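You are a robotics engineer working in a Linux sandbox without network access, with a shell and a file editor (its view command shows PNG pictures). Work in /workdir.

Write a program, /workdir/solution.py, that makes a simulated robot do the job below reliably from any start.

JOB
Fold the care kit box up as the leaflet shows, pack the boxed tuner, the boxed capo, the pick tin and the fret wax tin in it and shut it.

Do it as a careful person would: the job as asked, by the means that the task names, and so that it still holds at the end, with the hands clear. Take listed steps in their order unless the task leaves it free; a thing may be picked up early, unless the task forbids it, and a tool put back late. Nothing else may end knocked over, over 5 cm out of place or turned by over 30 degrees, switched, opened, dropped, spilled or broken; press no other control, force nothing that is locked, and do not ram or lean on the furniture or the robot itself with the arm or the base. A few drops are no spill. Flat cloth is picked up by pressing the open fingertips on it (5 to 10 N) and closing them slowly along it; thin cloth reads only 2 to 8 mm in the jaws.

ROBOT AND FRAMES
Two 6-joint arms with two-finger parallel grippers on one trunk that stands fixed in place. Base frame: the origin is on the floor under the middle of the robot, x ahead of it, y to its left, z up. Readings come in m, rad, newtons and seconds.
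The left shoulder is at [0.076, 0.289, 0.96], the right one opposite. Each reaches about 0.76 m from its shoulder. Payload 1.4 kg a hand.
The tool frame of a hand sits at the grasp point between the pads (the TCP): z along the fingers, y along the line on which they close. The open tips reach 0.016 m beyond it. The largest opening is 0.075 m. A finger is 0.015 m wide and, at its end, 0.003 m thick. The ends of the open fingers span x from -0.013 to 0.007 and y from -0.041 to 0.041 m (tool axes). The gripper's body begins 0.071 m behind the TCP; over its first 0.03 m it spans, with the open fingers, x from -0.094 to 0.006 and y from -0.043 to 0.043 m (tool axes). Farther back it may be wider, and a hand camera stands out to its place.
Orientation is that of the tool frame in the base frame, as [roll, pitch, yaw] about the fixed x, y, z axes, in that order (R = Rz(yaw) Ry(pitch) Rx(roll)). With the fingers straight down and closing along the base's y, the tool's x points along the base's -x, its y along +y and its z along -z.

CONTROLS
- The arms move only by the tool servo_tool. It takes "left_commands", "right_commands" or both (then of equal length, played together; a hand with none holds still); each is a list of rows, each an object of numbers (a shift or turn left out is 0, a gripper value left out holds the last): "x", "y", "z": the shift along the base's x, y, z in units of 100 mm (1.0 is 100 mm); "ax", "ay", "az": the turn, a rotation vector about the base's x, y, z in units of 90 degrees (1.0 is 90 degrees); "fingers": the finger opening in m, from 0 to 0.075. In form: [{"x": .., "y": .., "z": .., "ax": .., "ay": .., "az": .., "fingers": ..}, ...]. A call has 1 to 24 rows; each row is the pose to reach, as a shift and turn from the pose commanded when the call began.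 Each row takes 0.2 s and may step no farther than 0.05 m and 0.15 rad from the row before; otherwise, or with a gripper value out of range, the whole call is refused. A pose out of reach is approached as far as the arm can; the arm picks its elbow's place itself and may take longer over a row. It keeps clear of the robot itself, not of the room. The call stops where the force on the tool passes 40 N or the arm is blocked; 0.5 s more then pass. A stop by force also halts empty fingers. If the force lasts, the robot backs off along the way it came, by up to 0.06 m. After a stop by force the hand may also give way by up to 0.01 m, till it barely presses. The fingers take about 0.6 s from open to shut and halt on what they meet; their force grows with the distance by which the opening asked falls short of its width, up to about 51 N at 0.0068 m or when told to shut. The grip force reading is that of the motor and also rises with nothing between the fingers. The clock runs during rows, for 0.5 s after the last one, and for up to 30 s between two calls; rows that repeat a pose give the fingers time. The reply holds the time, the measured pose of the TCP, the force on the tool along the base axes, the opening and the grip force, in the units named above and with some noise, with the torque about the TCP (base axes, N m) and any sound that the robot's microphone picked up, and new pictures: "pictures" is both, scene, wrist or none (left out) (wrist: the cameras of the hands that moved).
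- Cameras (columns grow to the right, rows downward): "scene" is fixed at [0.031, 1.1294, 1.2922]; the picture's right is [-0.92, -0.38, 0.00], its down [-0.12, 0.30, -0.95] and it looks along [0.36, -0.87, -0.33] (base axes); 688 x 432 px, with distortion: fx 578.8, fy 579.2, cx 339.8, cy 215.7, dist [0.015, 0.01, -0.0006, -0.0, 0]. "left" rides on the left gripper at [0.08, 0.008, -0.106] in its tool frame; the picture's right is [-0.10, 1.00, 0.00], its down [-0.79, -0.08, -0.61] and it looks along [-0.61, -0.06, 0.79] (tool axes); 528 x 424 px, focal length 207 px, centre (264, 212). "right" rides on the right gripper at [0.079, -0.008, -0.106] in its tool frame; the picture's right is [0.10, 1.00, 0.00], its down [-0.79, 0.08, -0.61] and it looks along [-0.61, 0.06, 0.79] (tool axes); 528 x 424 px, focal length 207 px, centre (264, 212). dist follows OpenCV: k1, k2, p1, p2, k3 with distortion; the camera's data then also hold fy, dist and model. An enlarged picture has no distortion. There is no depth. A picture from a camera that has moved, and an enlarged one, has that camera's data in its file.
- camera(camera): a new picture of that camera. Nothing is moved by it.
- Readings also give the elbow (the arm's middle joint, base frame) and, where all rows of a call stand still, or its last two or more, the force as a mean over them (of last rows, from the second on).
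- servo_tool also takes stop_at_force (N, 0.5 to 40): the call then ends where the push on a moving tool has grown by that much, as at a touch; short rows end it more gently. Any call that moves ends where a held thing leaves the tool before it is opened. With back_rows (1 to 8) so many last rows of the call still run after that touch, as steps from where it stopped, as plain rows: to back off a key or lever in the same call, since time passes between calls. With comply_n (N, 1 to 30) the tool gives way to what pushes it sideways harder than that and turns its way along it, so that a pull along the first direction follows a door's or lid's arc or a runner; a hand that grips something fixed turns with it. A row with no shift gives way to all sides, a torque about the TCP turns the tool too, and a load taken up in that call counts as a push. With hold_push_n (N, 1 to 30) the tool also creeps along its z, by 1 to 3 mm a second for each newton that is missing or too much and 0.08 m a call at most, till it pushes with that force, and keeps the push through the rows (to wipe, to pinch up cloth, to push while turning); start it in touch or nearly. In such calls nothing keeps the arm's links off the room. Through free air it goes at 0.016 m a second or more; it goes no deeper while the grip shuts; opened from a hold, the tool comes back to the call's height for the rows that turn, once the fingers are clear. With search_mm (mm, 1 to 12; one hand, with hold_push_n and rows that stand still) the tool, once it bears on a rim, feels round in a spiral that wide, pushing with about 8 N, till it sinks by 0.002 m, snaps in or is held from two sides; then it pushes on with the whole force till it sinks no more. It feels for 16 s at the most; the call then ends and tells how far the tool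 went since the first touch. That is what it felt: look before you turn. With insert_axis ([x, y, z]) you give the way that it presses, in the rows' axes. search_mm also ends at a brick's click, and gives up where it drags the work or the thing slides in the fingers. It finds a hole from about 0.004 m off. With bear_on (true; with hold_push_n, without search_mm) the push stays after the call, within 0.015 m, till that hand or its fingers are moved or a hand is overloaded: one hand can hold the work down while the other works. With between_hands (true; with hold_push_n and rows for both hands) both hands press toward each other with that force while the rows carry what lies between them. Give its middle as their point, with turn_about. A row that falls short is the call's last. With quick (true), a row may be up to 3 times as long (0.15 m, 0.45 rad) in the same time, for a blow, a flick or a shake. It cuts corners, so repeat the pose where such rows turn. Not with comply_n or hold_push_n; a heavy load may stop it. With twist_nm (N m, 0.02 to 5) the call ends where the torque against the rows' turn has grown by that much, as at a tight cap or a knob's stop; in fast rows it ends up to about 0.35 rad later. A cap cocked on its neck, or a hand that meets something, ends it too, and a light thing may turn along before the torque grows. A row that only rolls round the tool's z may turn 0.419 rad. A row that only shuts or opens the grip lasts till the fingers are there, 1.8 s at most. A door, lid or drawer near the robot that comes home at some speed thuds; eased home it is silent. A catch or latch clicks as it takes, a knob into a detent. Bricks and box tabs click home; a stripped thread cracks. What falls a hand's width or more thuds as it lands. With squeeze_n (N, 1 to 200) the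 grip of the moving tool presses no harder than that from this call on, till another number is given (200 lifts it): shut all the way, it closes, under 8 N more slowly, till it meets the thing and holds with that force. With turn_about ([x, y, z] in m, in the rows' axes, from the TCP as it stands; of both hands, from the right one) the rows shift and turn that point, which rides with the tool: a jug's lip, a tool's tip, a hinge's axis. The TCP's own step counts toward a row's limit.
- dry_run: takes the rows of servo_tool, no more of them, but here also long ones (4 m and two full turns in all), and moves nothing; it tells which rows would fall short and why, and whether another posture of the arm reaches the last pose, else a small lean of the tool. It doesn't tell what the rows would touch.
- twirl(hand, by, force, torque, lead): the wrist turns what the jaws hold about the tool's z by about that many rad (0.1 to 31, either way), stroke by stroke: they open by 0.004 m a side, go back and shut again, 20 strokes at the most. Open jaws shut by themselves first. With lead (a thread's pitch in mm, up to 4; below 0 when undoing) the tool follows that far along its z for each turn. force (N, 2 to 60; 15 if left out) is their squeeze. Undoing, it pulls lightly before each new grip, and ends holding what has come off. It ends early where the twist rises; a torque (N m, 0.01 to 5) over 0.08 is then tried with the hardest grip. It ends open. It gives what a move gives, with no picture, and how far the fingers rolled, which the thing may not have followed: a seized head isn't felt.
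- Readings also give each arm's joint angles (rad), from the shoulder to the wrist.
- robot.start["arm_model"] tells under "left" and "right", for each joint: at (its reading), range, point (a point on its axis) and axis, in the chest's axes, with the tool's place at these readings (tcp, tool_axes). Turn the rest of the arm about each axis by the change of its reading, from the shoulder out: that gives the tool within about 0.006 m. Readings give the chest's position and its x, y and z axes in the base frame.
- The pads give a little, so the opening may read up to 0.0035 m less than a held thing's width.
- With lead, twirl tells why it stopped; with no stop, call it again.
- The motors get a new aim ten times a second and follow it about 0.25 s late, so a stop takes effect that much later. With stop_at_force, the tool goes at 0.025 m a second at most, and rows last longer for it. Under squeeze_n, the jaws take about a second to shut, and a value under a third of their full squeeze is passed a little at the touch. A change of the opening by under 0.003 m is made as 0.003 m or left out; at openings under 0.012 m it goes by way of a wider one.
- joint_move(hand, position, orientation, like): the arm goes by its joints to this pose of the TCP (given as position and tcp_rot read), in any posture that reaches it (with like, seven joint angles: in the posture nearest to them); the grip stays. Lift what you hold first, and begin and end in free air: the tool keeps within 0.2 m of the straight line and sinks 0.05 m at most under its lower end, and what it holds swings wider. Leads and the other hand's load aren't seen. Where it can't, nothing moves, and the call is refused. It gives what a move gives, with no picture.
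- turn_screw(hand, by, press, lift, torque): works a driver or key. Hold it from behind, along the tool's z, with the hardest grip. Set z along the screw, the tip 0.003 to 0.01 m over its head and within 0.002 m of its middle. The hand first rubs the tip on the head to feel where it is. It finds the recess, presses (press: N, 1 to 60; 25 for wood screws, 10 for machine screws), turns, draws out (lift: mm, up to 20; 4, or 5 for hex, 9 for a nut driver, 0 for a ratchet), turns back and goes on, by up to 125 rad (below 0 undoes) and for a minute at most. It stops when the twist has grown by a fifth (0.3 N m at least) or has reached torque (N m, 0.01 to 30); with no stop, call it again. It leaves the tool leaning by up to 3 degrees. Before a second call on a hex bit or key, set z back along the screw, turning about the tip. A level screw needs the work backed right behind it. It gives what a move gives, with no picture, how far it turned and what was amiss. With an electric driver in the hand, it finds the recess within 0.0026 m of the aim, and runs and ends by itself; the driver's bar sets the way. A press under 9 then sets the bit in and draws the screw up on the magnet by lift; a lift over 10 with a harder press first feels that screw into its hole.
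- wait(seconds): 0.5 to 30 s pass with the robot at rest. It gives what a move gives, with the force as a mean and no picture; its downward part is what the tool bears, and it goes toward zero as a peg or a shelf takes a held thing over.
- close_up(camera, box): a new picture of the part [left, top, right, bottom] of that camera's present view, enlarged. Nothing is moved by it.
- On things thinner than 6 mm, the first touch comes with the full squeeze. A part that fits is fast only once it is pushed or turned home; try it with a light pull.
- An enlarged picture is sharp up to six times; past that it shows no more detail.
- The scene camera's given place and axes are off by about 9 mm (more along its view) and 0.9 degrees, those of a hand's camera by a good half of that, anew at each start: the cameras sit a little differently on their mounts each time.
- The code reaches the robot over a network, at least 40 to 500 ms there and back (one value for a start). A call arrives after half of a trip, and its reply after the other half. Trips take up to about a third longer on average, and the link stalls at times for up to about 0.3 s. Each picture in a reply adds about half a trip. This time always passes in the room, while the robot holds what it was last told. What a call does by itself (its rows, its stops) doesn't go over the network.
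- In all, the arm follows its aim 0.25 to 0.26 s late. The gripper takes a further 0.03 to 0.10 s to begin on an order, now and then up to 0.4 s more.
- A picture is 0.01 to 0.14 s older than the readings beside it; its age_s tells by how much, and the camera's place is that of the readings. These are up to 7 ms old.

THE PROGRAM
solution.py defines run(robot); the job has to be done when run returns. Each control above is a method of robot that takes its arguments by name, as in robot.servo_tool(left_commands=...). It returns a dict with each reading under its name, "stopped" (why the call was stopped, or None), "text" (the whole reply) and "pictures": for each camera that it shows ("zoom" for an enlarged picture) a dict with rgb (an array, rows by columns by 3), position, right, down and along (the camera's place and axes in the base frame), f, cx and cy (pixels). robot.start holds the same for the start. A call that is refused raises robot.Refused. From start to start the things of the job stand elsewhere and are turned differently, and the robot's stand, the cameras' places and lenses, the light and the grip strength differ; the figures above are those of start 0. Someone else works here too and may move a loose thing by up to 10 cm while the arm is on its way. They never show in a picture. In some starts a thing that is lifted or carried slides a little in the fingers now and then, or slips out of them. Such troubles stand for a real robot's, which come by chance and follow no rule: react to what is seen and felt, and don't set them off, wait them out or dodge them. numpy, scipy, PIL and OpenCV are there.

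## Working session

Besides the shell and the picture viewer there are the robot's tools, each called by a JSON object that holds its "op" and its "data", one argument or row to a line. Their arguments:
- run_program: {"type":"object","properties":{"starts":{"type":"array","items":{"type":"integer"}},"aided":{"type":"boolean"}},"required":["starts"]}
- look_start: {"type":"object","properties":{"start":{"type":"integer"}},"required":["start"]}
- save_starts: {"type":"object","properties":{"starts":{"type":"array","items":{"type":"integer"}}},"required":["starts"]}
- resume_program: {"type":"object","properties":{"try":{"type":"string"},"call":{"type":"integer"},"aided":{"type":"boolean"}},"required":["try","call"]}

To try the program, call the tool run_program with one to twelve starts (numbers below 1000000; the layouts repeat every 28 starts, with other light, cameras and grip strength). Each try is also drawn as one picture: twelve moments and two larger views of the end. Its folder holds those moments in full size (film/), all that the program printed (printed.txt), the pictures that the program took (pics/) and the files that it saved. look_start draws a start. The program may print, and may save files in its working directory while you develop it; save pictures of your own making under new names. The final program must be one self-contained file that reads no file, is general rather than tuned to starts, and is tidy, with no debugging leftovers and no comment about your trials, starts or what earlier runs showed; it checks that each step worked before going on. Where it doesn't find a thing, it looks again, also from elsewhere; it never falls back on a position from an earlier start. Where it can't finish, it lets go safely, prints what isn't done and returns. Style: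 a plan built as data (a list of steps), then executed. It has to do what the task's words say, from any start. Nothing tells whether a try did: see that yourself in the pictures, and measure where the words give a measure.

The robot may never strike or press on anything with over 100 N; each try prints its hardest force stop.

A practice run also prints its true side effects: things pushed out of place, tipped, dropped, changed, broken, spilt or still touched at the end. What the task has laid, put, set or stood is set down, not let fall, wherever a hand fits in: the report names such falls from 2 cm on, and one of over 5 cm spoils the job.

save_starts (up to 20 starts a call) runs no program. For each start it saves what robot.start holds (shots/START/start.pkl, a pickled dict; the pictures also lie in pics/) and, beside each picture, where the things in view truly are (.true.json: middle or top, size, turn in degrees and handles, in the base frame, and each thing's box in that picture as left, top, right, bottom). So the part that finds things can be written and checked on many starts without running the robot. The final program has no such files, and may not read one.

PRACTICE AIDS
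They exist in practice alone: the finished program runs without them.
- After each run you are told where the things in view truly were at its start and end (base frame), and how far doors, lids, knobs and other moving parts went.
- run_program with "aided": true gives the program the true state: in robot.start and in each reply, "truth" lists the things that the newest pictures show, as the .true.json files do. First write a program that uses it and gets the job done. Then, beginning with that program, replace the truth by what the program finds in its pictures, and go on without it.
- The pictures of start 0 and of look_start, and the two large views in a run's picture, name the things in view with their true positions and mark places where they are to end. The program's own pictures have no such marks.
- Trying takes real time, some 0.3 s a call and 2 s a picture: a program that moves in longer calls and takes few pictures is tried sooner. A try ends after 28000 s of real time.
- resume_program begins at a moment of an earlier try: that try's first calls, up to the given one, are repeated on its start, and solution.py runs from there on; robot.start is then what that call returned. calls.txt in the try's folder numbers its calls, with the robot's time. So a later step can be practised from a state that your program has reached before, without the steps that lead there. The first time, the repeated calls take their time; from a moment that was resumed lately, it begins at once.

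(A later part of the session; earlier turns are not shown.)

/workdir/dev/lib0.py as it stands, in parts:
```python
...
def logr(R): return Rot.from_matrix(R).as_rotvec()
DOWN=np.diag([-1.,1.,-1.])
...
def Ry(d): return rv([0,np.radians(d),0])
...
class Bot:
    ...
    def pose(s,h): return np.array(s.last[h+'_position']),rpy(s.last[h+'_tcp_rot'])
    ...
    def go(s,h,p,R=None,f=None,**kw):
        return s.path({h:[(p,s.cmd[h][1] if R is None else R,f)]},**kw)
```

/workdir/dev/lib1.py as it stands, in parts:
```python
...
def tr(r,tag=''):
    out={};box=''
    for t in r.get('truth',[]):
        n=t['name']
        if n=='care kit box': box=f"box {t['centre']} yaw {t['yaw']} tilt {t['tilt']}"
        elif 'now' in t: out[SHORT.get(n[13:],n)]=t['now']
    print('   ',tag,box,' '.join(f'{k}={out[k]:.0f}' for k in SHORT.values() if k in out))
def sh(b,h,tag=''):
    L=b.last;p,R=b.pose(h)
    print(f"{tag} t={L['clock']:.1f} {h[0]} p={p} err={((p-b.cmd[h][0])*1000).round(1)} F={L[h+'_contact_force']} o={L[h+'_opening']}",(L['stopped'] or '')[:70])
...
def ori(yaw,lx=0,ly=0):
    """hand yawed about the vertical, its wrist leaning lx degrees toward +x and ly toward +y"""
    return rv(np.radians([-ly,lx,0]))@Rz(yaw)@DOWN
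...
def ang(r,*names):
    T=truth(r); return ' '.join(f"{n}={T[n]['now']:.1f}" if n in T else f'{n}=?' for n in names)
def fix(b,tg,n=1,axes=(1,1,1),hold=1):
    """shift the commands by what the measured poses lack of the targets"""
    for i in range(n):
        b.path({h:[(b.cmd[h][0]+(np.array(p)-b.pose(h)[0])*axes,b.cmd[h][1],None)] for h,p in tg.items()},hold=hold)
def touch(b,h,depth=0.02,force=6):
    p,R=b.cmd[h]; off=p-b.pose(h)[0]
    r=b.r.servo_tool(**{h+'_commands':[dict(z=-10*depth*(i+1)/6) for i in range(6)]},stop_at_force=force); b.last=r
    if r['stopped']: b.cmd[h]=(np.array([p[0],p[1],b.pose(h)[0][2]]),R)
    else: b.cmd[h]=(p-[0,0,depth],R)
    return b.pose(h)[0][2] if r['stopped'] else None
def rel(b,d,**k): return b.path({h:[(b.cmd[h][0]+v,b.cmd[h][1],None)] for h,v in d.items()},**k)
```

```bash
cd /workdir; ls; ls runs; cat dev/lib0.py; cat dev/lib1.py; cat dev/kin.py
```

```text
dev
mk
mont.py
pics
runs
shots
show.py
solution.py
start0
002_start4
003_start7
004_start8
005_start8
006_start8
007_start7
008_start8
009_start8
010_start8
011_start8
012_start7
013_start7
014_start7
015_start7
016_start7
import numpy as np, time, json
from scipy.spatial.transform import Rotation as Rot
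np.set_printoptions(precision=4,suppress=True,linewidth=200)
def rpy(a): return Rot.from_euler('xyz',a).as_matrix()
def rv(v): return Rot.from_rotvec(v).as_matrix()
def logr(R): return Rot.from_matrix(R).as_rotvec()
DOWN=np.diag([-1.,1.,-1.])
def Rz(d): return rv([0,0,np.radians(d)])
def Ry(d): return rv([0,np.radians(d),0])
def Rx(d): return rv([np.radians(d),0,0])
class Bot:
    def __init__(s,robot):
        s.r=robot; s.last=robot.start
        s.cmd={h:s.pose(h) for h in('left','right')}
    def pose(s,h): return np.array(s.last[h+'_position']),rpy(s.last[h+'_tcp_rot'])
    def show(s,tag=''):
        L=s.last
        for h in('left','right'):
            p,R=s.pose(h)
            print(f"{tag} t={L['clock']:.1f} {h[0]} p={p} err={(p-s.cmd[h][0])*1000} rerr={np.degrees(logr(R@s.cmd[h][1].T)).round(1)} F={L[h+'_contact_force']} o={L[h+'_opening']} q={L[h+'_joint angles']}",L['stopped'] or '')
    def path(s,paths,step=0.03,rstep=0.14,hold=0,**kw):
        # paths: hand -> list of (p,R,fingers)
        n=len(next(iter(paths.values())))
        rows={h:[] for h in paths}
        cur={h:s.cmd[h] for h in paths}
        for i in range(n):
            k=1
            for h in paths:
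                p,R,f=paths[h][i]; p=np.array(p,float)
                k=max(k,int(np.ceil(np.linalg.norm(p-cur[h][0])/step)),int(np.ceil(np.linalg.norm(logr(R@cur[h][1].T))/rstep)))
            for h in paths:
                p,R,f=paths[h][i]; p=np.array(p,float); w=logr(R@cur[h][1].T)
                for j in range(1,k+1):
                    rows[h].append((cur[h][0]+(p-cur[h][0])*j/k,rv(w*j/k)@cur[h][1],f))
                cur[h]=(p,R)
        for h in rows: rows[h]+=[rows[h][-1]]*hold
        N=len(next(iter(rows.values())))
        for h in rows:
            m=[ik(h,p,R)[1] for p,R,f in rows[h]]
            if min(m)<0: print('IK margin',h,np.round(m,2),ik(h,*rows[h][int(np.argmin(m))][:2])[0])
        pics=kw.pop('pictures',None)
        for a in range(0,N,24):
            args=dict(kw)
            if pics and a+24>=N: args['pictures']=pics
            for h in rows:
                p0,R0=s.cmd[h]; out=[]
                for p,R,f in rows[h][a:a+24]:
                    d=(p-p0)*10; w=logr(R@R0.T)/(np.pi/2)
                    row=dict(x=d[0],y=d[1],z=d[2],ax=w[0],ay=w[1],az=w[2])
                    if f is not None: row['fingers']=f
                    out.append({k:float(v) for k,v in row.items()})
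                args[h+'_commands']=out
            s.last=s.r.servo_tool(**args)
            for h in rows: s.cmd[h]=rows[h][a:a+24][-1][:2]
            open('log.jsonl','a').write(json.dumps({**{k:v for k,v in s.last.items() if k not in('pictures','text')},'cmd':{h:[list(s.cmd[h][0]),s.cmd[h][1].tolist()] for h in s.cmd}})+'\n')
            for k,v in s.last.items():
                if 'reach' in k or 'short' in k: print('SHORT',k,v); raise SystemExit
            if s.last['stopped']:
                print('STOPPED',s.last['stopped'])
                for h in rows: s.cmd[h]=s.pose(h)
                break
        return s.last
    def go(s,h,p,R=None,f=None,**kw):
        return s.path({h:[(p,s.cmd[h][1] if R is None else R,f)]},**kw)
SHORT={'care kit box':'box','right front ear':'NF','left front ear':'FF','right back ear':'NB','left back ear':'FB','right side':'N','left side':'F','front wall':'W','wall top':'T','inner wall':'I','back wall':'B','lid':'L','lid flap':'LF','right lid wing':'NW','left lid wing':'FW'}
def tr(r,tag=''):
    out={};box=''
    for t in r.get('truth',[]):
        n=t['name']
        if n=='care kit box': box=f"box {t['centre']} yaw {t['yaw']} tilt {t['tilt']}"
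        elif 'now' in t: out[SHORT.get(n[13:],n)]=t['now']
    print('   ',tag,box,' '.join(f'{k}={out[k]:.0f}' for k in SHORT.values() if k in out))
def sh(b,h,tag=''):
    L=b.last;p,R=b.pose(h)
    print(f"{tag} t={L['clock']:.1f} {h[0]} p={p} err={((p-b.cmd[h][0])*1000).round(1)} F={L[h+'_contact_force']} o={L[h+'_opening']}",(L['stopped'] or '')[:70])
def tip(P,R,t=(0,0,0.016)): return np.array(P,float)-R@np.array(t)
def ori(yaw,lx=0,ly=0):
    """hand yawed about the vertical, its wrist leaning lx degrees toward +x and ly toward +y"""
    return rv(np.radians([-ly,lx,0]))@Rz(yaw)@DOWN
def low(P,R,f=0.0):
    """TCP that puts the lowest corner of the tips at P"""
    C=np.array([[x,y,0.016] for x in(-0.010,0.005) for y in(-0.0025-f/2,0.0025+f/2)])@R.T
    w=np.exp(-(C[:,2]-C[:,2].min())/0.0007); m=w@C/w.sum(); m[2]=C[:,2].min()
    return np.array(P,float)-m
def truth(r): return {SHORT.get(t['name'][13:],SHORT.get(t['name'],t['name'])):t for t in r.get('truth',[])}
def ang(r,*names):
    T=truth(r); return ' '.join(f"{n}={T[n]['now']:.1f}" if n in T else f'{n}=?' for n in names)
def fix(b,tg,n=1,axes=(1,1,1),hold=1):
    """shift the commands by what the measured poses lack of the targets"""
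    for i in range(n):
        b.path({h:[(b.cmd[h][0]+(np.array(p)-b.pose(h)[0])*axes,b.cmd[h][1],None)] for h,p in tg.items()},hold=hold)
def touch(b,h,depth=0.02,force=6):
    p,R=b.cmd[h]; off=p-b.pose(h)[0]
    r=b.r.servo_tool(**{h+'_commands':[dict(z=-10*depth*(i+1)/6) for i in range(6)]},stop_at_force=force); b.last=r
    if r['stopped']: b.cmd[h]=(np.array([p[0],p[1],b.pose(h)[0][2]]),R)
    else: b.cmd[h]=(p-[0,0,depth],R)
    return b.pose(h)[0][2] if r['stopped'] else None
def rel(b,d,**k): return b.path({h:[(b.cmd[h][0]+v,b.cmd[h][1],None)] for h,v in d.items()},**k)
LO=np.array([-2.583,-1.535,0.035,-1.535,0.035,-2.059]); HI=np.array([3.019,2.059,3.054,1.535,3.106,2.059])
WRIST=np.array([-0.044,0,-0.1663])
SIDE={'left':1,'right':-1}
def ik(h,p,R):
    s=SIDE[h]
    W=np.asarray(p)+R@WRIST-np.array([0.06,0.3*s,0.96])
    a=np.arctan2(W[1],W[0]); r=np.hypot(W[0],W[1])-0.02
    M=rv([0,0,-a])@R@DOWN   # = Ry(phi) Rx(b) Rz(c)
    b=-np.arcsin(np.clip(M[1,2],-1,1)); phi=np.arctan2(M[0,2],M[2,2]); c=np.arctan2(M[1,0],M[1,1])
    u=r+0.074*np.sin(phi); v=W[2]+0.074*np.cos(phi)
    L1,L2,off=0.264,np.hypot(0.245,0.06),np.arctan2(0.06,0.245)
    d=np.hypot(u,v); reach=L1+L2-d
    d=min(d,L1+L2-1e-6)
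    e=np.arccos(np.clip((d*d-L1*L1-L2*L2)/(2*L1*L2),-1,1))
    q2=np.arctan2(u,v)-np.arctan2(L2*np.sin(e),L1+L2*np.cos(e))
    q4=e+off
    q5=phi-q2-q4+np.pi
    q=np.array([-s*a,q2,q4,q5,np.pi/2+s*b,s*c])
    return q,min(np.min(q-LO),np.min(HI-q),reach*10)
def fk(h,q):
    s=SIDE[h]
    A=rv([0,0,-s*q[0]]); Y=lambda t:rv([0,t,0])
    p=np.array([0.02,0,0])+Y(q[1])@[0,0,0.264]+Y(q[1]+q[2]-np.pi/2)@[0.245,0,0.06]
    phi=q[1]+q[2]+q[3]-np.pi
    p=p+Y(phi)@[0,0,-0.074]
    R=A@Y(phi)@rv([s*(q[4]-np.pi/2),0,0])@rv([0,0,s*q[5]])@DOWN
    return np.array([0.06,0.3*s,0.96])+A@p-R@WRIST,R
def jac(h,q):
    p,R=fk(h,q); J=np.zeros((6,6))
    for i in range(6):
        d=np.zeros(6); d[i]=1e-5; p2,R2=fk(h,q+d); J[:3,i]=(p2-p)/1e-5; J[3:,i]=logr(R2@R.T)/1e-5
    return J
```

```bash
cd /workdir; cat dev/e9.py; cat dev/geo.py; cat dev/mock.py; ls runs/016_start7 runs/016_start7/*; cat mont.py show.py
```

```text
def run(robot):
    b=Bot(robot); rng=np.random.default_rng(0); out=open('dry.jsonl','w')
    def dry(h,poses):
        p0,R0=b.cmd[h]; rows=[]
        for p,R in poses:
            d=(p-p0)*10; w=logr(R@R0.T)/(np.pi/2); rows.append({k:float(v) for k,v in zip(('x','y','z','ax','ay','az'),np.r_[d,w])})
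        try: r=robot.dry_run(**{h+'_commands':rows})
        except robot.Refused as e: print(e); return
        out.write(json.dumps(dict(h=h,poses=[[list(p),R.tolist()] for p,R in poses],other=[list(b.cmd['right'][0]),b.cmd['right'][1].tolist()],f=b.last['right_opening'],text=r['text']))+'\n')
        return r
    b.go('right',[0.35,-0.4,0.9],DOWN,0); b.go('left',[0.40,0.2,0.88],DOWN,0,hold=3)
    n=0
    while n<50:
        R=ori(rng.uniform(-120,30),rng.uniform(-50,10),rng.uniform(-10,50)); y=rng.uniform(-0.05,0.3); z=rng.uniform(0.76,0.83)
        poses=[(np.array([x,y,z]),R) for x in np.linspace(0.40,0.17,24)]
        if ik('left',*poses[0])[1]<0.05: continue
        r=dry('left',poses); n+=1
        if n<2: print(r['text'])
    for k in range(8):
        b.go('left',[0.35,0.35,0.88],DOWN,0)
        Rr=ori(rng.uniform(0,110),rng.uniform(-25,5),rng.uniform(-35,0)); pr=np.array([rng.uniform(0.33,0.45),rng.uniform(-0.1,0.03),0.82])
        if ik('right',pr,Rr)[1]<0.1: continue
        b.go('right',pr,Rr,hold=5); n=0
        while n<25:
            R=ori(rng.uniform(-120,30),rng.uniform(-30,10),rng.uniform(-10,40)); x=pr[0]+rng.uniform(-0.12,0.12); z=rng.uniform(0.8,0.9)
            poses=[(np.array([x,y,z]),R) for y in np.linspace(pr[1]+0.28,pr[1]-0.02,24)]
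            if ik('left',*poses[0])[1]<0.05: continue
            dry('left',poses); n+=1
from scipy.spatial import cKDTree
def _box(x,y,z,d=0.005):
    g=np.stack(np.meshgrid(*[np.linspace(a,b,max(2,int((b-a)/d)+1)) for a,b in(x,y,z)],indexing='ij'),-1)
    m=np.ones(g.shape[:3],bool); m[1:-1,1:-1,1:-1]=False
    return g[m]
def _cyl(a,b,r,d=0.008):
    a,b=np.array(a,float),np.array(b,float); u=(b-a)/np.linalg.norm(b-a)
    e=np.cross(u,[0.3,0.5,0.81]); e/=np.linalg.norm(e); f=np.cross(u,e)
    t=np.linspace(0,2*np.pi,int(2*np.pi*r/d)+3); ring=np.outer(np.cos(t),e)+np.outer(np.sin(t),f)
    return np.concatenate([(np.linspace(a,b,int(np.linalg.norm(b-a)/d)+2)[:,None]+r*ring).reshape(-1,3),a+ring*r/2,b+ring*r/2])
def finger_pts(f,s):
    P=[]
    for h in np.arange(0,0.0751,0.0025):
        x0=np.interp(h,[0,.01,.02,.04,.055,.065,.07,.075],[-.011,-.019,-.027,-.045,-.06,-.085,-.093,-.093])
        t=np.interp(h,[0,.028,.065,.075],[.0025,.007,.02,.02]); g=np.interp(h,[0,.015,.075],[0,0,.004])
        for x in np.linspace(x0,0.005,int((0.005-x0)/0.003)+2):
            P+=[[x,s*(f/2+g),0.016-h],[x,s*(f/2+t),0.016-h]]
        for y in np.linspace(g,t,4): P+=[[x0,s*(f/2+y),0.016-h],[0.005,s*(f/2+y),0.016-h]]
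    return np.array(P)
_BODY=np.concatenate([_box((-.092,.004),(-.042,.042),(-.086,-.06)),_cyl([-.044,0,-.086],[-.044,0,-.19],.027),_box((-.09,-.07),(-.012,.012),(-.1,-.086))])
def hand_parts(h,f):
    s=SIDE[h]
    return {'f+':finger_pts(f,1),'f-':finger_pts(f,-1),'body':_BODY,'cam':np.concatenate([_box((.072,.1),(s*.008-.011,s*.008+.011),(-.128,-.1)),_cyl([-.02,0,-.115],[.08,s*.008,-.115],.006)])}
def arm_parts(h,p,R,f):
    s=SIDE[h]; q,_=ik(h,p,R); A=rv([0,0,-s*q[0]]); Y=lambda t:rv([0,t,0]); O=np.array([0.06,0.3*s,0.96])
    sh_=np.array([0.02,0,0]); el=sh_+Y(q[1])@[0,0,0.264]; j5=el+Y(q[1]+q[2]-np.pi/2)@[0.245,0,0.06]; fa=el+Y(q[1]+q[2]-np.pi/2)@[0.04,0,0.06]
    phi=q[1]+q[2]+q[3]-np.pi; W=j5+Y(phi)@[0,0,-0.074]
    arm=np.concatenate([_cyl(sh_,el,.035,.012),_cyl(fa,j5,.028,.012),_cyl(j5-[0,.035,0],j5+[0,.035,0],.03),_cyl(W+Y(phi)@[.03,0,0],W+Y(phi)@[.078,0,0],.029),_cyl(j5,W+Y(phi)@[.035,0,0],.025)])
    out={k:p+v@R.T for k,v in hand_parts(h,f).items()}; out['arm']=O+arm@A.T
    return out
def clear(L,Rr):
    a=arm_parts('left',*L); b=arm_parts('right',*Rr)
    return min((round(float(cKDTree(v).query(w)[0].min())*1000),k,m) for k,v in a.items() for m,w in b.items())
def plat(h,p,R,f):
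    a=arm_parts(h,p,R,f)
    return min((round(1000*np.linalg.norm(np.maximum(np.maximum(v-[0.162,0.43,0.868],np.array([-0.2,-0.43,0.81])-v),0),axis=1).min())+(15 if n=='cam' else 0),'plat',h,n) for n,v in a.items() if n in('body','cam','arm'))
import sys,pickle,json,glob,io,contextlib,runpy
for f in('lib0','kin','lib1','geo'): exec(open(f'/workdir/dev/{f}.py').read())
class Mock:
    class Refused(Exception): pass
    def __init__(s,n):
        s.start=pickle.load(open(f'/workdir/shots/{n}/start.pkl','rb')); d={}
        for f in glob.glob(f'/workdir/shots/{n}/pics/*.true.json'):
            for t in json.load(open(f))['things']: d[t['name']]=t
        for k in SHORT:
            if k!='care kit box': d.setdefault('care kit box '+k,{'name':'care kit box '+k,'now':0.0})
        s.start['truth']=list(d.values()); s.st=dict(s.start); s.n=0
        s.c={h:[np.array(s.st[h+'_position']),rpy(s.st[h+'_tcp_rot']),0.075] for h in SIDE}
    def servo_tool(s,**k):
        s.n+=1; c0={h:list(v) for h,v in s.c.items()}; N=max(len(k.get(h+'_commands',[])) for h in SIDE); worst=(999,); m=(9,)
        for i in range(N):
            for h in SIDE:
                if h+'_commands' in k:
                    r=k[h+'_commands'][i]
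                    s.c[h]=[c0[h][0]+np.array([r.get(a,0) for a in'xyz'])/10,rv(np.array([r.get('a'+a,0) for a in'xyz'])*np.pi/2)@c0[h][1],r.get('fingers',s.c[h][2])]
                    q,g=ik(h,*s.c[h][:2])
                    if g<m[0]: m=(round(float(g),2),h,i,q.round(2))
            if i%2==0 or i==N-1: worst=min(worst,clear(s.c['left'],s.c['right'])+(i,),plat('left',*s.c['left']),plat('right',*s.c['right']))
        if worst[0]<25 or m[0]<0.05: sys.stderr.write(f'call {s.n} line {[f.f_lineno for f in (sys._getframe(2),sys._getframe(3))]} clear {worst} ik {m}\n')
        return s.reply()
    def reply(s,**k):
        for h in SIDE:
            s.st[h+'_position']=list(s.c[h][0]); s.st[h+'_tcp_rot']=list(Rot.from_matrix(s.c[h][1]).as_euler('xyz')); s.st[h+'_opening']=s.c[h][2]
        return dict(s.st)
    wait=camera=close_up=reply
if __name__=='__main__':
    m=Mock(int(sys.argv[1]))
    with contextlib.redirect_stdout(io.StringIO()): runpy.run_path('/workdir/solution.py')['run'](m)
    print('calls',m.n)
runs/016_start7/calls.txt
runs/016_start7/film.png
runs/016_start7/log.jsonl
runs/016_start7/printed.txt
runs/016_start7/solution.py

runs/016_start7:
calls.txt
film
film.png
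log.jsonl
pics
printed.txt
solution.py

runs/016_start7/film:
00_23s.png
01_29s.png
02_31s.png
03_31s.png
04_37s.png
05_43s.png
06_49s.png
07_58s.png
08_63s.png
09_63s.png
10_70s.png
11_70s.png

runs/016_start7/pics:
023_left.json
023_left.png
023_scene.json
023_scene.png
024_left.json
024_left.png
025_left.json
025_left.png
026_left.json
026_left.png
027_left.json
027_left.png
029_left.json
029_left.png
030_left.json
030_left.png
031_left.json
031_left.png
033_left.json
033_left.png
034_left.json
034_left.png
035_left.json
035_left.png
037_left.json
037_left.png
038_left.json
038_left.png
039_left.json
039_left.png
041_left.json
041_left.png
042_left.json
042_left.png
044_left.json
044_left.png
045_left.json
045_left.png
045_scene.json
045_scene.png
import sys
from PIL import Image, ImageDraw
def mont(files,cols,out='/tmp/m.png',scale=1.0):
    ims=[Image.open(f).convert('RGB') for f in files]
    if scale!=1: ims=[im.resize((int(im.width*scale),int(im.height*scale)),Image.LANCZOS) for im in ims]
    W=max(i.width for i in ims);H=max(i.height for i in ims)
    rows=(len(ims)+cols-1)//cols
    m=Image.new('RGB',(W*cols,H*rows))
    d=ImageDraw.Draw(m)
    for i,im in enumerate(ims):
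        m.paste(im,(i%cols*W,i//cols*H)); d.text((i%cols*W+3,i//cols*H+3),files[i].split('/')[-1],fill=(255,255,0))
    m.save(out)
if __name__=='__main__':
    mont(sys.argv[3:],int(sys.argv[1]),scale=float(sys.argv[2]))
import json,sys,glob
for s in range(14):
    d={}
    for f in glob.glob(f'shots/{s}/pics/*.true.json'):
        for t in json.load(open(f))['things']: d[t['name']]=t
    print('---',s)
    for n,t in d.items():
        if s<2 or 'moves' not in t:
            print('  ',n,{k:v for k,v in t.items() if k not in('name','box','tilt','moves')})
```

View /workdir/runs/016_start7/film.png

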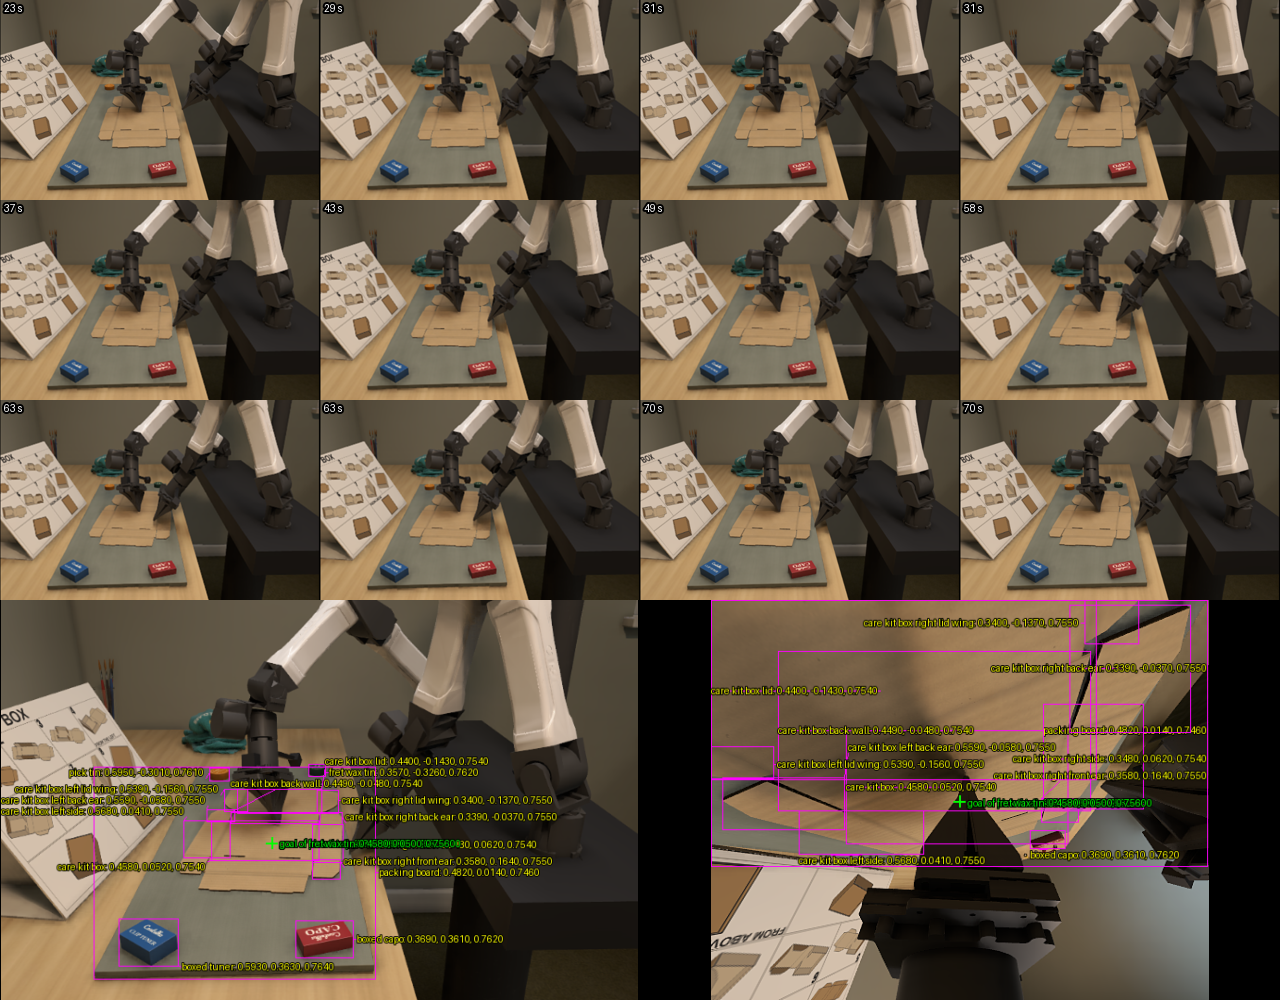

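View /workdir/start0/pics/000_scene.png

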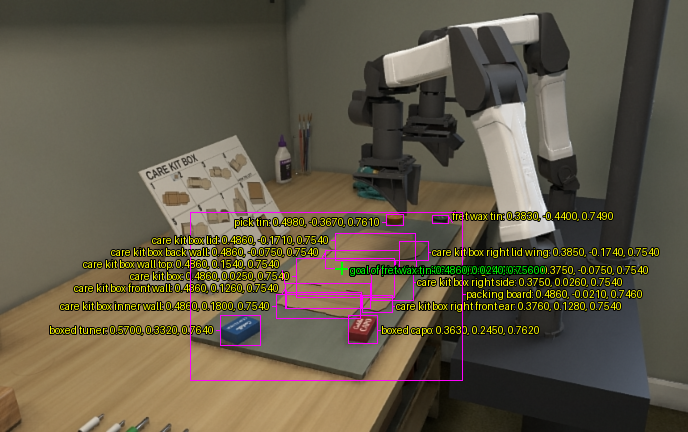

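```bash
cd /workdir; python3 - <<'E'
import json,glob
d={}
for f in glob.glob('shots/7/pics/*.true.json'):
    j=json.load(open(f))
    for t in j['things']: d[t['name']]=t
for n,t in d.items(): print(n,{k:v for k,v in t.items() if k not in('name','box')})
print([k for k in j])
E
ls pics start0/pics; cat runs/016_start7/solution.py | tail -50
```

```text
care kit box {'centre': [0.481, 0.061, 0.754], 'size': [0.173, 0.153, 0.003], 'yaw': -180.0, 'tilt': 0, 'foot_top_z': [0.753, 0.756]}
boxed tuner {'centre': [0.593, 0.363, 0.764], 'size': [0.06, 0.042, 0.022], 'yaw': 142.0, 'tilt': 0, 'foot_top_z': [0.753, 0.775]}
care kit box inside {'top': [0.481, 0.059, 0.756], 'size': [0.146, 0.116], 'yaw': -180.0}
boxed capo {'centre': [0.369, 0.361, 0.762], 'size': [0.066, 0.036, 0.018], 'yaw': 16.0, 'tilt': 0, 'foot_top_z': [0.753, 0.771]}
pick tin {'centre': [0.595, -0.301, 0.761], 'size': [0.048, 0.048, 0.017], 'yaw': -121.0, 'tilt': 0, 'foot_top_z': [0.753, 0.77]}
fret wax tin {'centre': [0.357, -0.326, 0.762], 'size': [0.044, 0.044, 0.018], 'yaw': 81.0, 'tilt': 0, 'foot_top_z': [0.753, 0.771]}
care kit box right lid wing {'centre': [0.383, -0.139, 0.754], 'handles': [[0.369, -0.15, 0.754]], 'moves': 'turns', 'axis': [-0.01, 1.0, 0.0], 'pivot': [0.401, -0.136, 0.754], 'now': 0.0, 'shut_open': [90.0, 0.0]}
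care kit box right back ear {'centre': [0.372, -0.04, 0.754], 'handles': [[0.376, -0.061, 0.754]], 'moves': 'turns', 'axis': [-1.0, -0.01, 0.0], 'pivot': [0.371, -0.013, 0.754], 'now': 0.0, 'shut_open': [90.0, 0.0]}
care kit box lid {'centre': [0.483, -0.136, 0.754], 'moves': 'turns', 'axis': [-1.0, -0.01, 0.0], 'pivot': [0.482, -0.064, 0.754], 'now': 0.0, 'shut_open': [90.0, 0.0]}
care kit box back wall {'centre': [0.482, -0.04, 0.754], 'moves': 'turns', 'axis': [-1.0, -0.01, 0.0], 'pivot': [0.482, -0.016, 0.754], 'now': -0.0, 'shut_open': [90.0, 0.0]}
care kit box right side {'centre': [0.371, 0.06, 0.754], 'moves': 'turns', 'axis': [-0.01, 1.0, 0.0], 'pivot': [0.395, 0.06, 0.754], 'now': 0.0, 'shut_open': [90.0, 0.0]}
care kit box lid flap {'centre': [0.483, -0.227, 0.754], 'handles': [[0.484, -0.239, 0.754]], 'moves': 'turns', 'axis': [-1.0, -0.01, 0.0], 'pivot': [0.483, -0.207, 0.754], 'now': 0.0, 'shut_open': [90.0, 0.0]}
red plug {'centre': [0.365, 0.663, 0.747], 'size': [0.014, 0.014, 0.07], 'yaw': 171.0, 'tilt': 90, 'foot_top_z': [0.74, 0.754]}
packing board {'centre': [0.482, 0.014, 0.746], 'size': [0.78, 0.34, 0.013], 'yaw': -90.0, 'tilt': 0, 'foot_top_z': [0.74, 0.753]}
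yellow plug {'centre': [0.395, 0.663, 0.747], 'size': [0.014, 0.014, 0.07], 'yaw': 119.0, 'tilt': 90, 'foot_top_z': [0.74, 0.754]}
['time_s', 'things']
pics:

start0/pics:
000_left.json
000_left.png
000_right.json
000_right.png
000_scene.json
000_scene.png
    p,R=fk(h,q); J=np.zeros((6,6))
    for i in range(6):
        d=np.zeros(6); d[i]=1e-5; p2,R2=fk(h,q+d); J[:3,i]=(p2-p)/1e-5; J[3:,i]=logr(R2@R.T)/1e-5
    return J
SHORT={'care kit box':'box','right front ear':'NF','left front ear':'FF','right back ear':'NB','left back ear':'FB','right side':'N','left side':'F','front wall':'W','wall top':'T','inner wall':'I','back wall':'B','lid':'L','lid flap':'LF','right lid wing':'NW','left lid wing':'FW'}
def tr(r,tag=''):
    out={};box=''
    for t in r.get('truth',[]):
        n=t['name']
        if n=='care kit box': box=f"box {t['centre']} yaw {t['yaw']} tilt {t['tilt']}"
        elif 'now' in t: out[SHORT.get(n[13:],n)]=t['now']
    print('   ',tag,box,' '.join(f'{k}={out[k]:.0f}' for k in SHORT.values() if k in out))
def sh(b,h,tag=''):
    L=b.last;p,R=b.pose(h)
    print(f"{tag} t={L['clock']:.1f} {h[0]} p={p} err={((p-b.cmd[h][0])*1000).round(1)} F={L[h+'_contact_force']} o={L[h+'_opening']}",(L['stopped'] or '')[:70])
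def tip(P,R,t=(0,0,0.016)): return np.array(P,float)-R@np.array(t)
def ori(yaw,lx=0,ly=0):
    """hand yawed about the vertical, its wrist leaning lx degrees toward +x and ly toward +y"""
    return rv(np.radians([-ly,lx,0]))@Rz(yaw)@DOWN
def low(P,R,f=0.0):
    """TCP that puts the lowest corner of the tips at P"""
    C=np.array([[x,y,0.016] for x in(-0.010,0.005) for y in(-0.0025-f/2,0.0025+f/2)])@R.T
    w=np.exp(-(C[:,2]-C[:,2].min())/0.0007); m=w@C/w.sum(); m[2]=C[:,2].min()
    return np.array(P,float)-m
def truth(r): return {SHORT.get(t['name'][13:],SHORT.get(t['name'],t['name'])):t for t in r.get('truth',[])}
def ang(r,*names):
    T=truth(r); return ' '.join(f"{n}={T[n]['now']:.1f}" if n in T else f'{n}=?' for n in names)
def fix(b,tg,n=1,axes=(1,1,1),hold=1):
    """shift the commands by what the measured poses lack of the targets"""
    for i in range(n):
        b.path({h:[(b.cmd[h][0]+(np.array(p)-b.pose(h)[0])*axes,b.cmd[h][1],None)] for h,p in tg.items()},hold=hold)
def touch(b,h,depth=0.02,force=6):
    p,R=b.cmd[h]; off=p-b.pose(h)[0]
    r=b.r.servo_tool(**{h+'_commands':[dict(z=-10*depth*(i+1)/6) for i in range(6)]},stop_at_force=force); b.last=r
    if r['stopped']: b.cmd[h]=(np.array([p[0],p[1],b.pose(h)[0][2]]),R)
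    else: b.cmd[h]=(p-[0,0,depth],R)
    return b.pose(h)[0][2] if r['stopped'] else None
def rel(b,d,**k): return b.path({h:[(b.cmd[h][0]+v,b.cmd[h][1],None)] for h,v in d.items()},**k)
def run(robot):
    b=Bot(robot)
    cx,cy=0.435,0.061
    R=ori(-90,-28,15); ex=cx-0.1345; y=cy+0.04
    def P(x,z): return low([x,y,z],R)
    b.go("left",P(ex-0.010,0.76),R); b.go("left",P(ex-0.012,0.743),R,hold=2); sh(b,'left')
    rel(b,{'right':[0,0,-0.008]},hold=1); sh(b,'right')
    b.go('left',P(ex+0.006,0.744),step=0.006,hold=2,pictures='both'); sh(b,'left',ang(b.last,'N'))
    for x,z in ((0.008,0.755),(0.012,0.762),(0.018,0.772),(0.03,0.775),(0.045,0.775),(0.06,0.775),(0.07,0.775),(0.08,0.775)):
        b.go('left',P(ex+x,z),step=0.007,hold=2,pictures='wrist'); sh(b,'left',ang(b.last,'N','NF','NB'))
        b.go('left',P(ex+0.006,0.745 if x<0.04 else 0.76),step=0.02,pictures='wrist'); print('    released',ang(b.last,'N'))
    b.go('left',b.cmd['left'][0],hold=20,pictures='both'); tr(b.last,'later')
```

```bash
cd /workdir; cat mk; cat > dev/e10.py <<'E'
def run(robot):
    b=Bot(robot); h='left'
    cx,cy=0.481,0.061; ex=cx-0.1345
    b.go('right',[0.3,-0.3,0.98],DOWN)
    f=0.072; mx=ex+f/2-0.010
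    def at(t,zA,f=0.072,xA=mx+0.036):
        R=ori(-90,t); return np.array([xA,cy,zA])-R@[0,f/2,0.016],R
    b.go(h,*at(0,0.80),f,hold=2); sh(b,h)
    zs={}
    for t in (10,-10):
        R=ori(-90,t); b.go(h,[mx+0.08,cy,0.79],R,hold=2); touch(b,h,0.03,5); sh(b,h,f'touch {t}')
        p,Rm=b.pose(h); zs[t]=(p+Rm@[0,np.sign(t)*f/2,0.016])[2]; print('  tip z',zs[t],'tilt read',np.degrees(logr(Rm@R.T)))
        b.go(h,[mx+0.08,cy,0.79],R)
    e=np.degrees((zs[10]-zs[-10])/f); z0=(zs[10]+zs[-10])/2; print('tilt err',e,'z0',z0)
    t0=-e-2.5
    b.go(h,*at(t0,z0+0.01),hold=2); fix(b,{h:at(t0,z0+0.01)[0]},axes=(1,1,0)); sh(b,h)
    touch(b,h,0.02,5); sh(b,h,'touch')
    rel(b,{h:[0,0,-0.007]},hold=1,pictures='both'); sh(b,h,'pressed'); tr(b.last)
    for g in (0.066,0.060,0.056):
        b.go(h,b.cmd[h][0],f=g,hold=3,pictures='wrist',squeeze_n=15); sh(b,h,f'grip {b.last[h+"_gripper_force"]}'); tr(b.last)
    p0,R0=b.cmd[h]; g=b.last[h+'_opening']; A=p0+R0@[0,g/2,0.016]
    for t in (3,6,9,12,16,20):
        R=Ry(t)@R0; gg=g-0.004-t*t*0.00001
        b.go(h,A-R@[0,(gg+0.003)/2,0.016],R,gg,hold=2,pictures='wrist'); sh(b,h,f'tilt {t} grip {b.last[h+"_gripper_force"]}'); print('    ',ang(b.last,'N','NF','NB','F'))
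    b.go(h,b.cmd[h][0],f=0.074,hold=3,pictures='both'); print('    ',ang(b.last,'N','NF','NB','F'))
    rel(b,{h:[0,0,0.06]},hold=5,pictures='both'); tr(b.last)
E
./mk e10; python3 dev/mock.py 7
```

```text
#!/bin/bash
cd /workdir; cat dev/lib0.py dev/kin.py dev/lib1.py dev/$1.py > solution.py
calls 23
```

{"op": "run_program", "data": {
  "starts": [7],
  "aided": true
}}

```text
start 7: the program ran to its end; ended at 44 s after 23 calls; force stops 0; side effects: none; picture: runs/017_start7/film.png
truly, at the start (base frame, m): care kit box middle [0.481, 0.061, 0.754], turned -180.0 degrees; boxed tuner middle [0.593, 0.363, 0.764], turned 142.0 degrees; care kit box inside top [0.481, 0.059, 0.756], turned -180.0 degrees; boxed capo middle [0.369, 0.361, 0.762], turned 16.0 degrees; pick tin middle [0.595, -0.301, 0.761], turned -121.0 degrees; fret wax tin middle [0.357, -0.326, 0.762], turned 81.0 degrees; care kit box right lid wing middle [0.383, -0.139, 0.754], turned to 0.0 degrees (shut 90.0, open 0.0); care kit box right back ear middle [0.372, -0.04, 0.754], turned to 0.0 degrees (shut 90.0, open 0.0); care kit box lid middle [0.483, -0.136, 0.754], turned to 0.0 degrees (shut 90.0, open 0.0); care kit box back wall middle [0.482, -0.04, 0.754], turned to -0.0 degrees (shut 90.0, open 0.0); care kit box right side middle [0.371, 0.06, 0.754], turned to 0.0 degrees (shut 90.0, open 0.0); care kit box lid flap middle [0.483, -0.227, 0.754], turned to 0.0 degrees (shut 90.0, open 0.0); red plug middle [0.325, 0.663, 0.747], turned 13.0 degrees; packing board middle [0.482, 0.014, 0.746], turned -90.0 degrees; red plug middle [0.365, 0.663, 0.747], turned 171.0 degrees; yellow plug middle [0.395, 0.663, 0.747], turned 119.0 degrees
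truly, at the end (base frame, m): care kit box middle [0.486, 0.062, 0.754], turned -179.0 degrees; boxed tuner middle [0.593, 0.363, 0.764], turned 142.0 degrees; care kit box inside top [0.486, 0.06, 0.756], turned -179.0 degrees; boxed capo middle [0.369, 0.361, 0.762], turned 16.0 degrees; pick tin middle [0.595, -0.301, 0.761], turned -121.0 degrees; fret wax tin middle [0.357, -0.326, 0.762], turned 81.0 degrees; care kit box right side middle [0.376, 0.059, 0.755], turned to 0.8 degrees (shut 90.0, open 0.0); care kit box right back ear middle [0.378, -0.041, 0.755], turned to 0.1 degrees (shut 90.0, open 0.0); care kit box right front ear middle [0.374, 0.161, 0.755], turned to 0.0 degrees (shut 90.0, open 0.0); packing board middle [0.482, 0.014, 0.746], turned -90.0 degrees; care kit box front wall middle [0.484, 0.162, 0.755], turned to 0.0 degrees (shut 90.0, open 0.0); care kit box back wall middle [0.489, -0.039, 0.754], turned to -0.0 degrees (shut 90.0, open 0.0); care kit box wall top middle [0.483, 0.19, 0.755], turned to 0.0 degrees (shut 90.0, open 0.0); care kit box inner wall middle [0.483, 0.217, 0.755], turned to -0.0 degrees (shut 90.0, open 0.0); care kit box right lid wing middle [0.391, -0.14, 0.754], turned to 0.0 degrees (shut 90.0, open 0.0); care kit box left side middle [0.597, 0.064, 0.754], turned to 0.0 degrees (shut 90.0, open 0.0)
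truly, parts that move: care kit box right lid wing turns from 90 (shut) to 0 (open) degrees: 0 at the start, 0 to 0 on the way, 0 at the end; care kit box right back ear turns from 90 (shut) to 0 (open) degrees: 0 at the start, 0 to 0.1 on the way, 0.1 at the end; care kit box lid turns from 90 (shut) to 0 (open) degrees: 0 at the start, 0 to 0 on the way, 0 at the end; care kit box back wall turns from 90 (shut) to 0 (open) degrees: -0 at the start, -0 to 0.1 on the way, -0 at the end; care kit box right side turns from 90 (shut) to 0 (open) degrees: 0 at the start, 0 to 4.4 on the way, 0.8 at the end; care kit box lid flap turns from 90 (shut) to 0 (open) degrees: 0 at the start, 0 to 0 on the way, 0 at the end; care kit box right front ear turns from 90 (shut) to 0 (open) degrees: -0 at the start, -0 to -0 on the way, 0 at the end; care kit box front wall turns from 90 (shut) to 0 (open) degrees: -0 at the start, -0 to -0 on the way, 0 at the end
 t=6.5 l p=[0.3708 0.0599 0.8162] err=[-1.7 -1.1  0.2] F=[-4.0, 4.0, -0.4] o=0.072 
touch 10 t=10.2 l p=[0.4534 0.0621 0.7808] err=[0.9 1.1 0. ] F=[-7.6, 4.7, 1.1] o=0.072 stopped in row 5 (left hand): the force on the tool changed by as much
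  tip z 0.759151052084237 tilt read [ 0.4036 -0.6252  0.4678]
touch -10 t=15.3 l p=[0.4517 0.0615 0.7793] err=[-0.8  0.5  0. ] F=[1.8, -0.8, 0.9] o=0.072 stopped in row 5 (left hand): the force on the tool changed by as much
  tip z 0.757486759791109 tilt read [ 0.4026  0.3386 -0.5028]
tilt err 1.3244017260053609 z0 0.758318905937673
 t=19.6 l p=[0.3715 0.0607 0.7811] err=[ 0.5  0.7 -0.8] F=[-1.2, 1.0, 0.7] o=0.072 
touch t=21.7 l p=[0.371  0.0606 0.7727] err=[-0.   0.6  0. ] F=[-2.9, 2.0, 1.4] o=0.072 stopped in row 6 (left hand): the force on the tool changed by as much
pressed t=22.9 l p=[0.3713 0.0612 0.7715] err=[0.3 1.2 5.8] F=[1.0, -2.0, 10.7] o=0.072 
     box [0.482, 0.061, 0.754] yaw -180.0 tilt 0 NF=0 NB=0 N=0 F=0 W=0 T=-0 I=-0 B=0 NW=0
grip 0.0 t=25.1 l p=[0.3692 0.0619 0.7709] err=[-1.8  1.9  5.2] F=[1.9, -2.1, 12.6] o=0.0658 
     box [0.482, 0.061, 0.754] yaw -180.0 tilt 0 NF=0 NB=0 N=0 F=0 W=0 T=-0 I=-0 B=0 NW=0
grip 0.7 t=27.1 l p=[0.3677 0.0627 0.7706] err=[-3.3  2.7  4.9] F=[-3.3, 2.4, 10.7] o=0.0596 
     box [0.482, 0.061, 0.754] yaw -180.0 tilt 0 NF=0 NB=0 N=0 F=0 W=0 T=-0 I=-0 B=0 NW=0
grip 1.3 t=28.9 l p=[0.3678 0.063  0.7707] err=[-3.2  3.   5. ] F=[1.2, -3.2, 11.8] o=0.0568 
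     box [0.48, 0.061, 0.754] yaw -179.0 tilt 0 NF=0 NB=0 N=0 F=0 W=0 T=-0 I=-0 B=0 NW=0
tilt 3 grip 1.8 t=30.5 l p=[0.3704 0.0624 0.7714] err=[-1.9  2.4  4.2] F=[-5.5, 2.4, 6.5] o=0.0532 
     N=1.7 NF=0.0 NB=0.0 F=0.0
tilt 6 grip 1.1 t=32.1 l p=[0.3725 0.0621 0.7725] err=[-0.8  2.1  3.8] F=[-5.5, 2.4, 6.1] o=0.0529 
     N=4.4 NF=0.0 NB=0.0 F=0.0
tilt 9 grip 0.0 t=33.7 l p=[0.3736 0.0623 0.7743] err=[-0.9  2.3  4.3] F=[-4.1, 1.4, 6.3] o=0.0526 
     N=0.8 NF=0.0 NB=0.0 F=0.0
tilt 12 grip 0.1 t=35.3 l p=[0.3746 0.0627 0.7758] err=[-1.2  2.7  4.5] F=[-4.9, 2.7, 6.6] o=0.0526 
     N=0.8 NF=0.0 NB=0.0 F=0.0
tilt 16 grip 0.1 t=36.9 l p=[0.3766 0.0627 0.7773] err=[-1.2  2.7  4.4] F=[-6.1, 2.7, 6.0] o=0.0496 
     N=0.8 NF=0.0 NB=0.0 F=0.0
tilt 20 grip 0.1 t=38.5 l p=[0.3779 0.0628 0.7793] err=[-2.1  2.8  5.1] F=[-5.4, 3.5, 6.0] o=0.0496 
     N=0.8 NF=0.0 NB=0.0 F=0.0
     N=0.8 NF=0.0 NB=0.1 F=0.0
     box [0.486, 0.062, 0.754] yaw -179.0 tilt 0 NF=0 NB=0 N=1 F=0 W=0 T=0 I=-0 B=-0 NW=0
```

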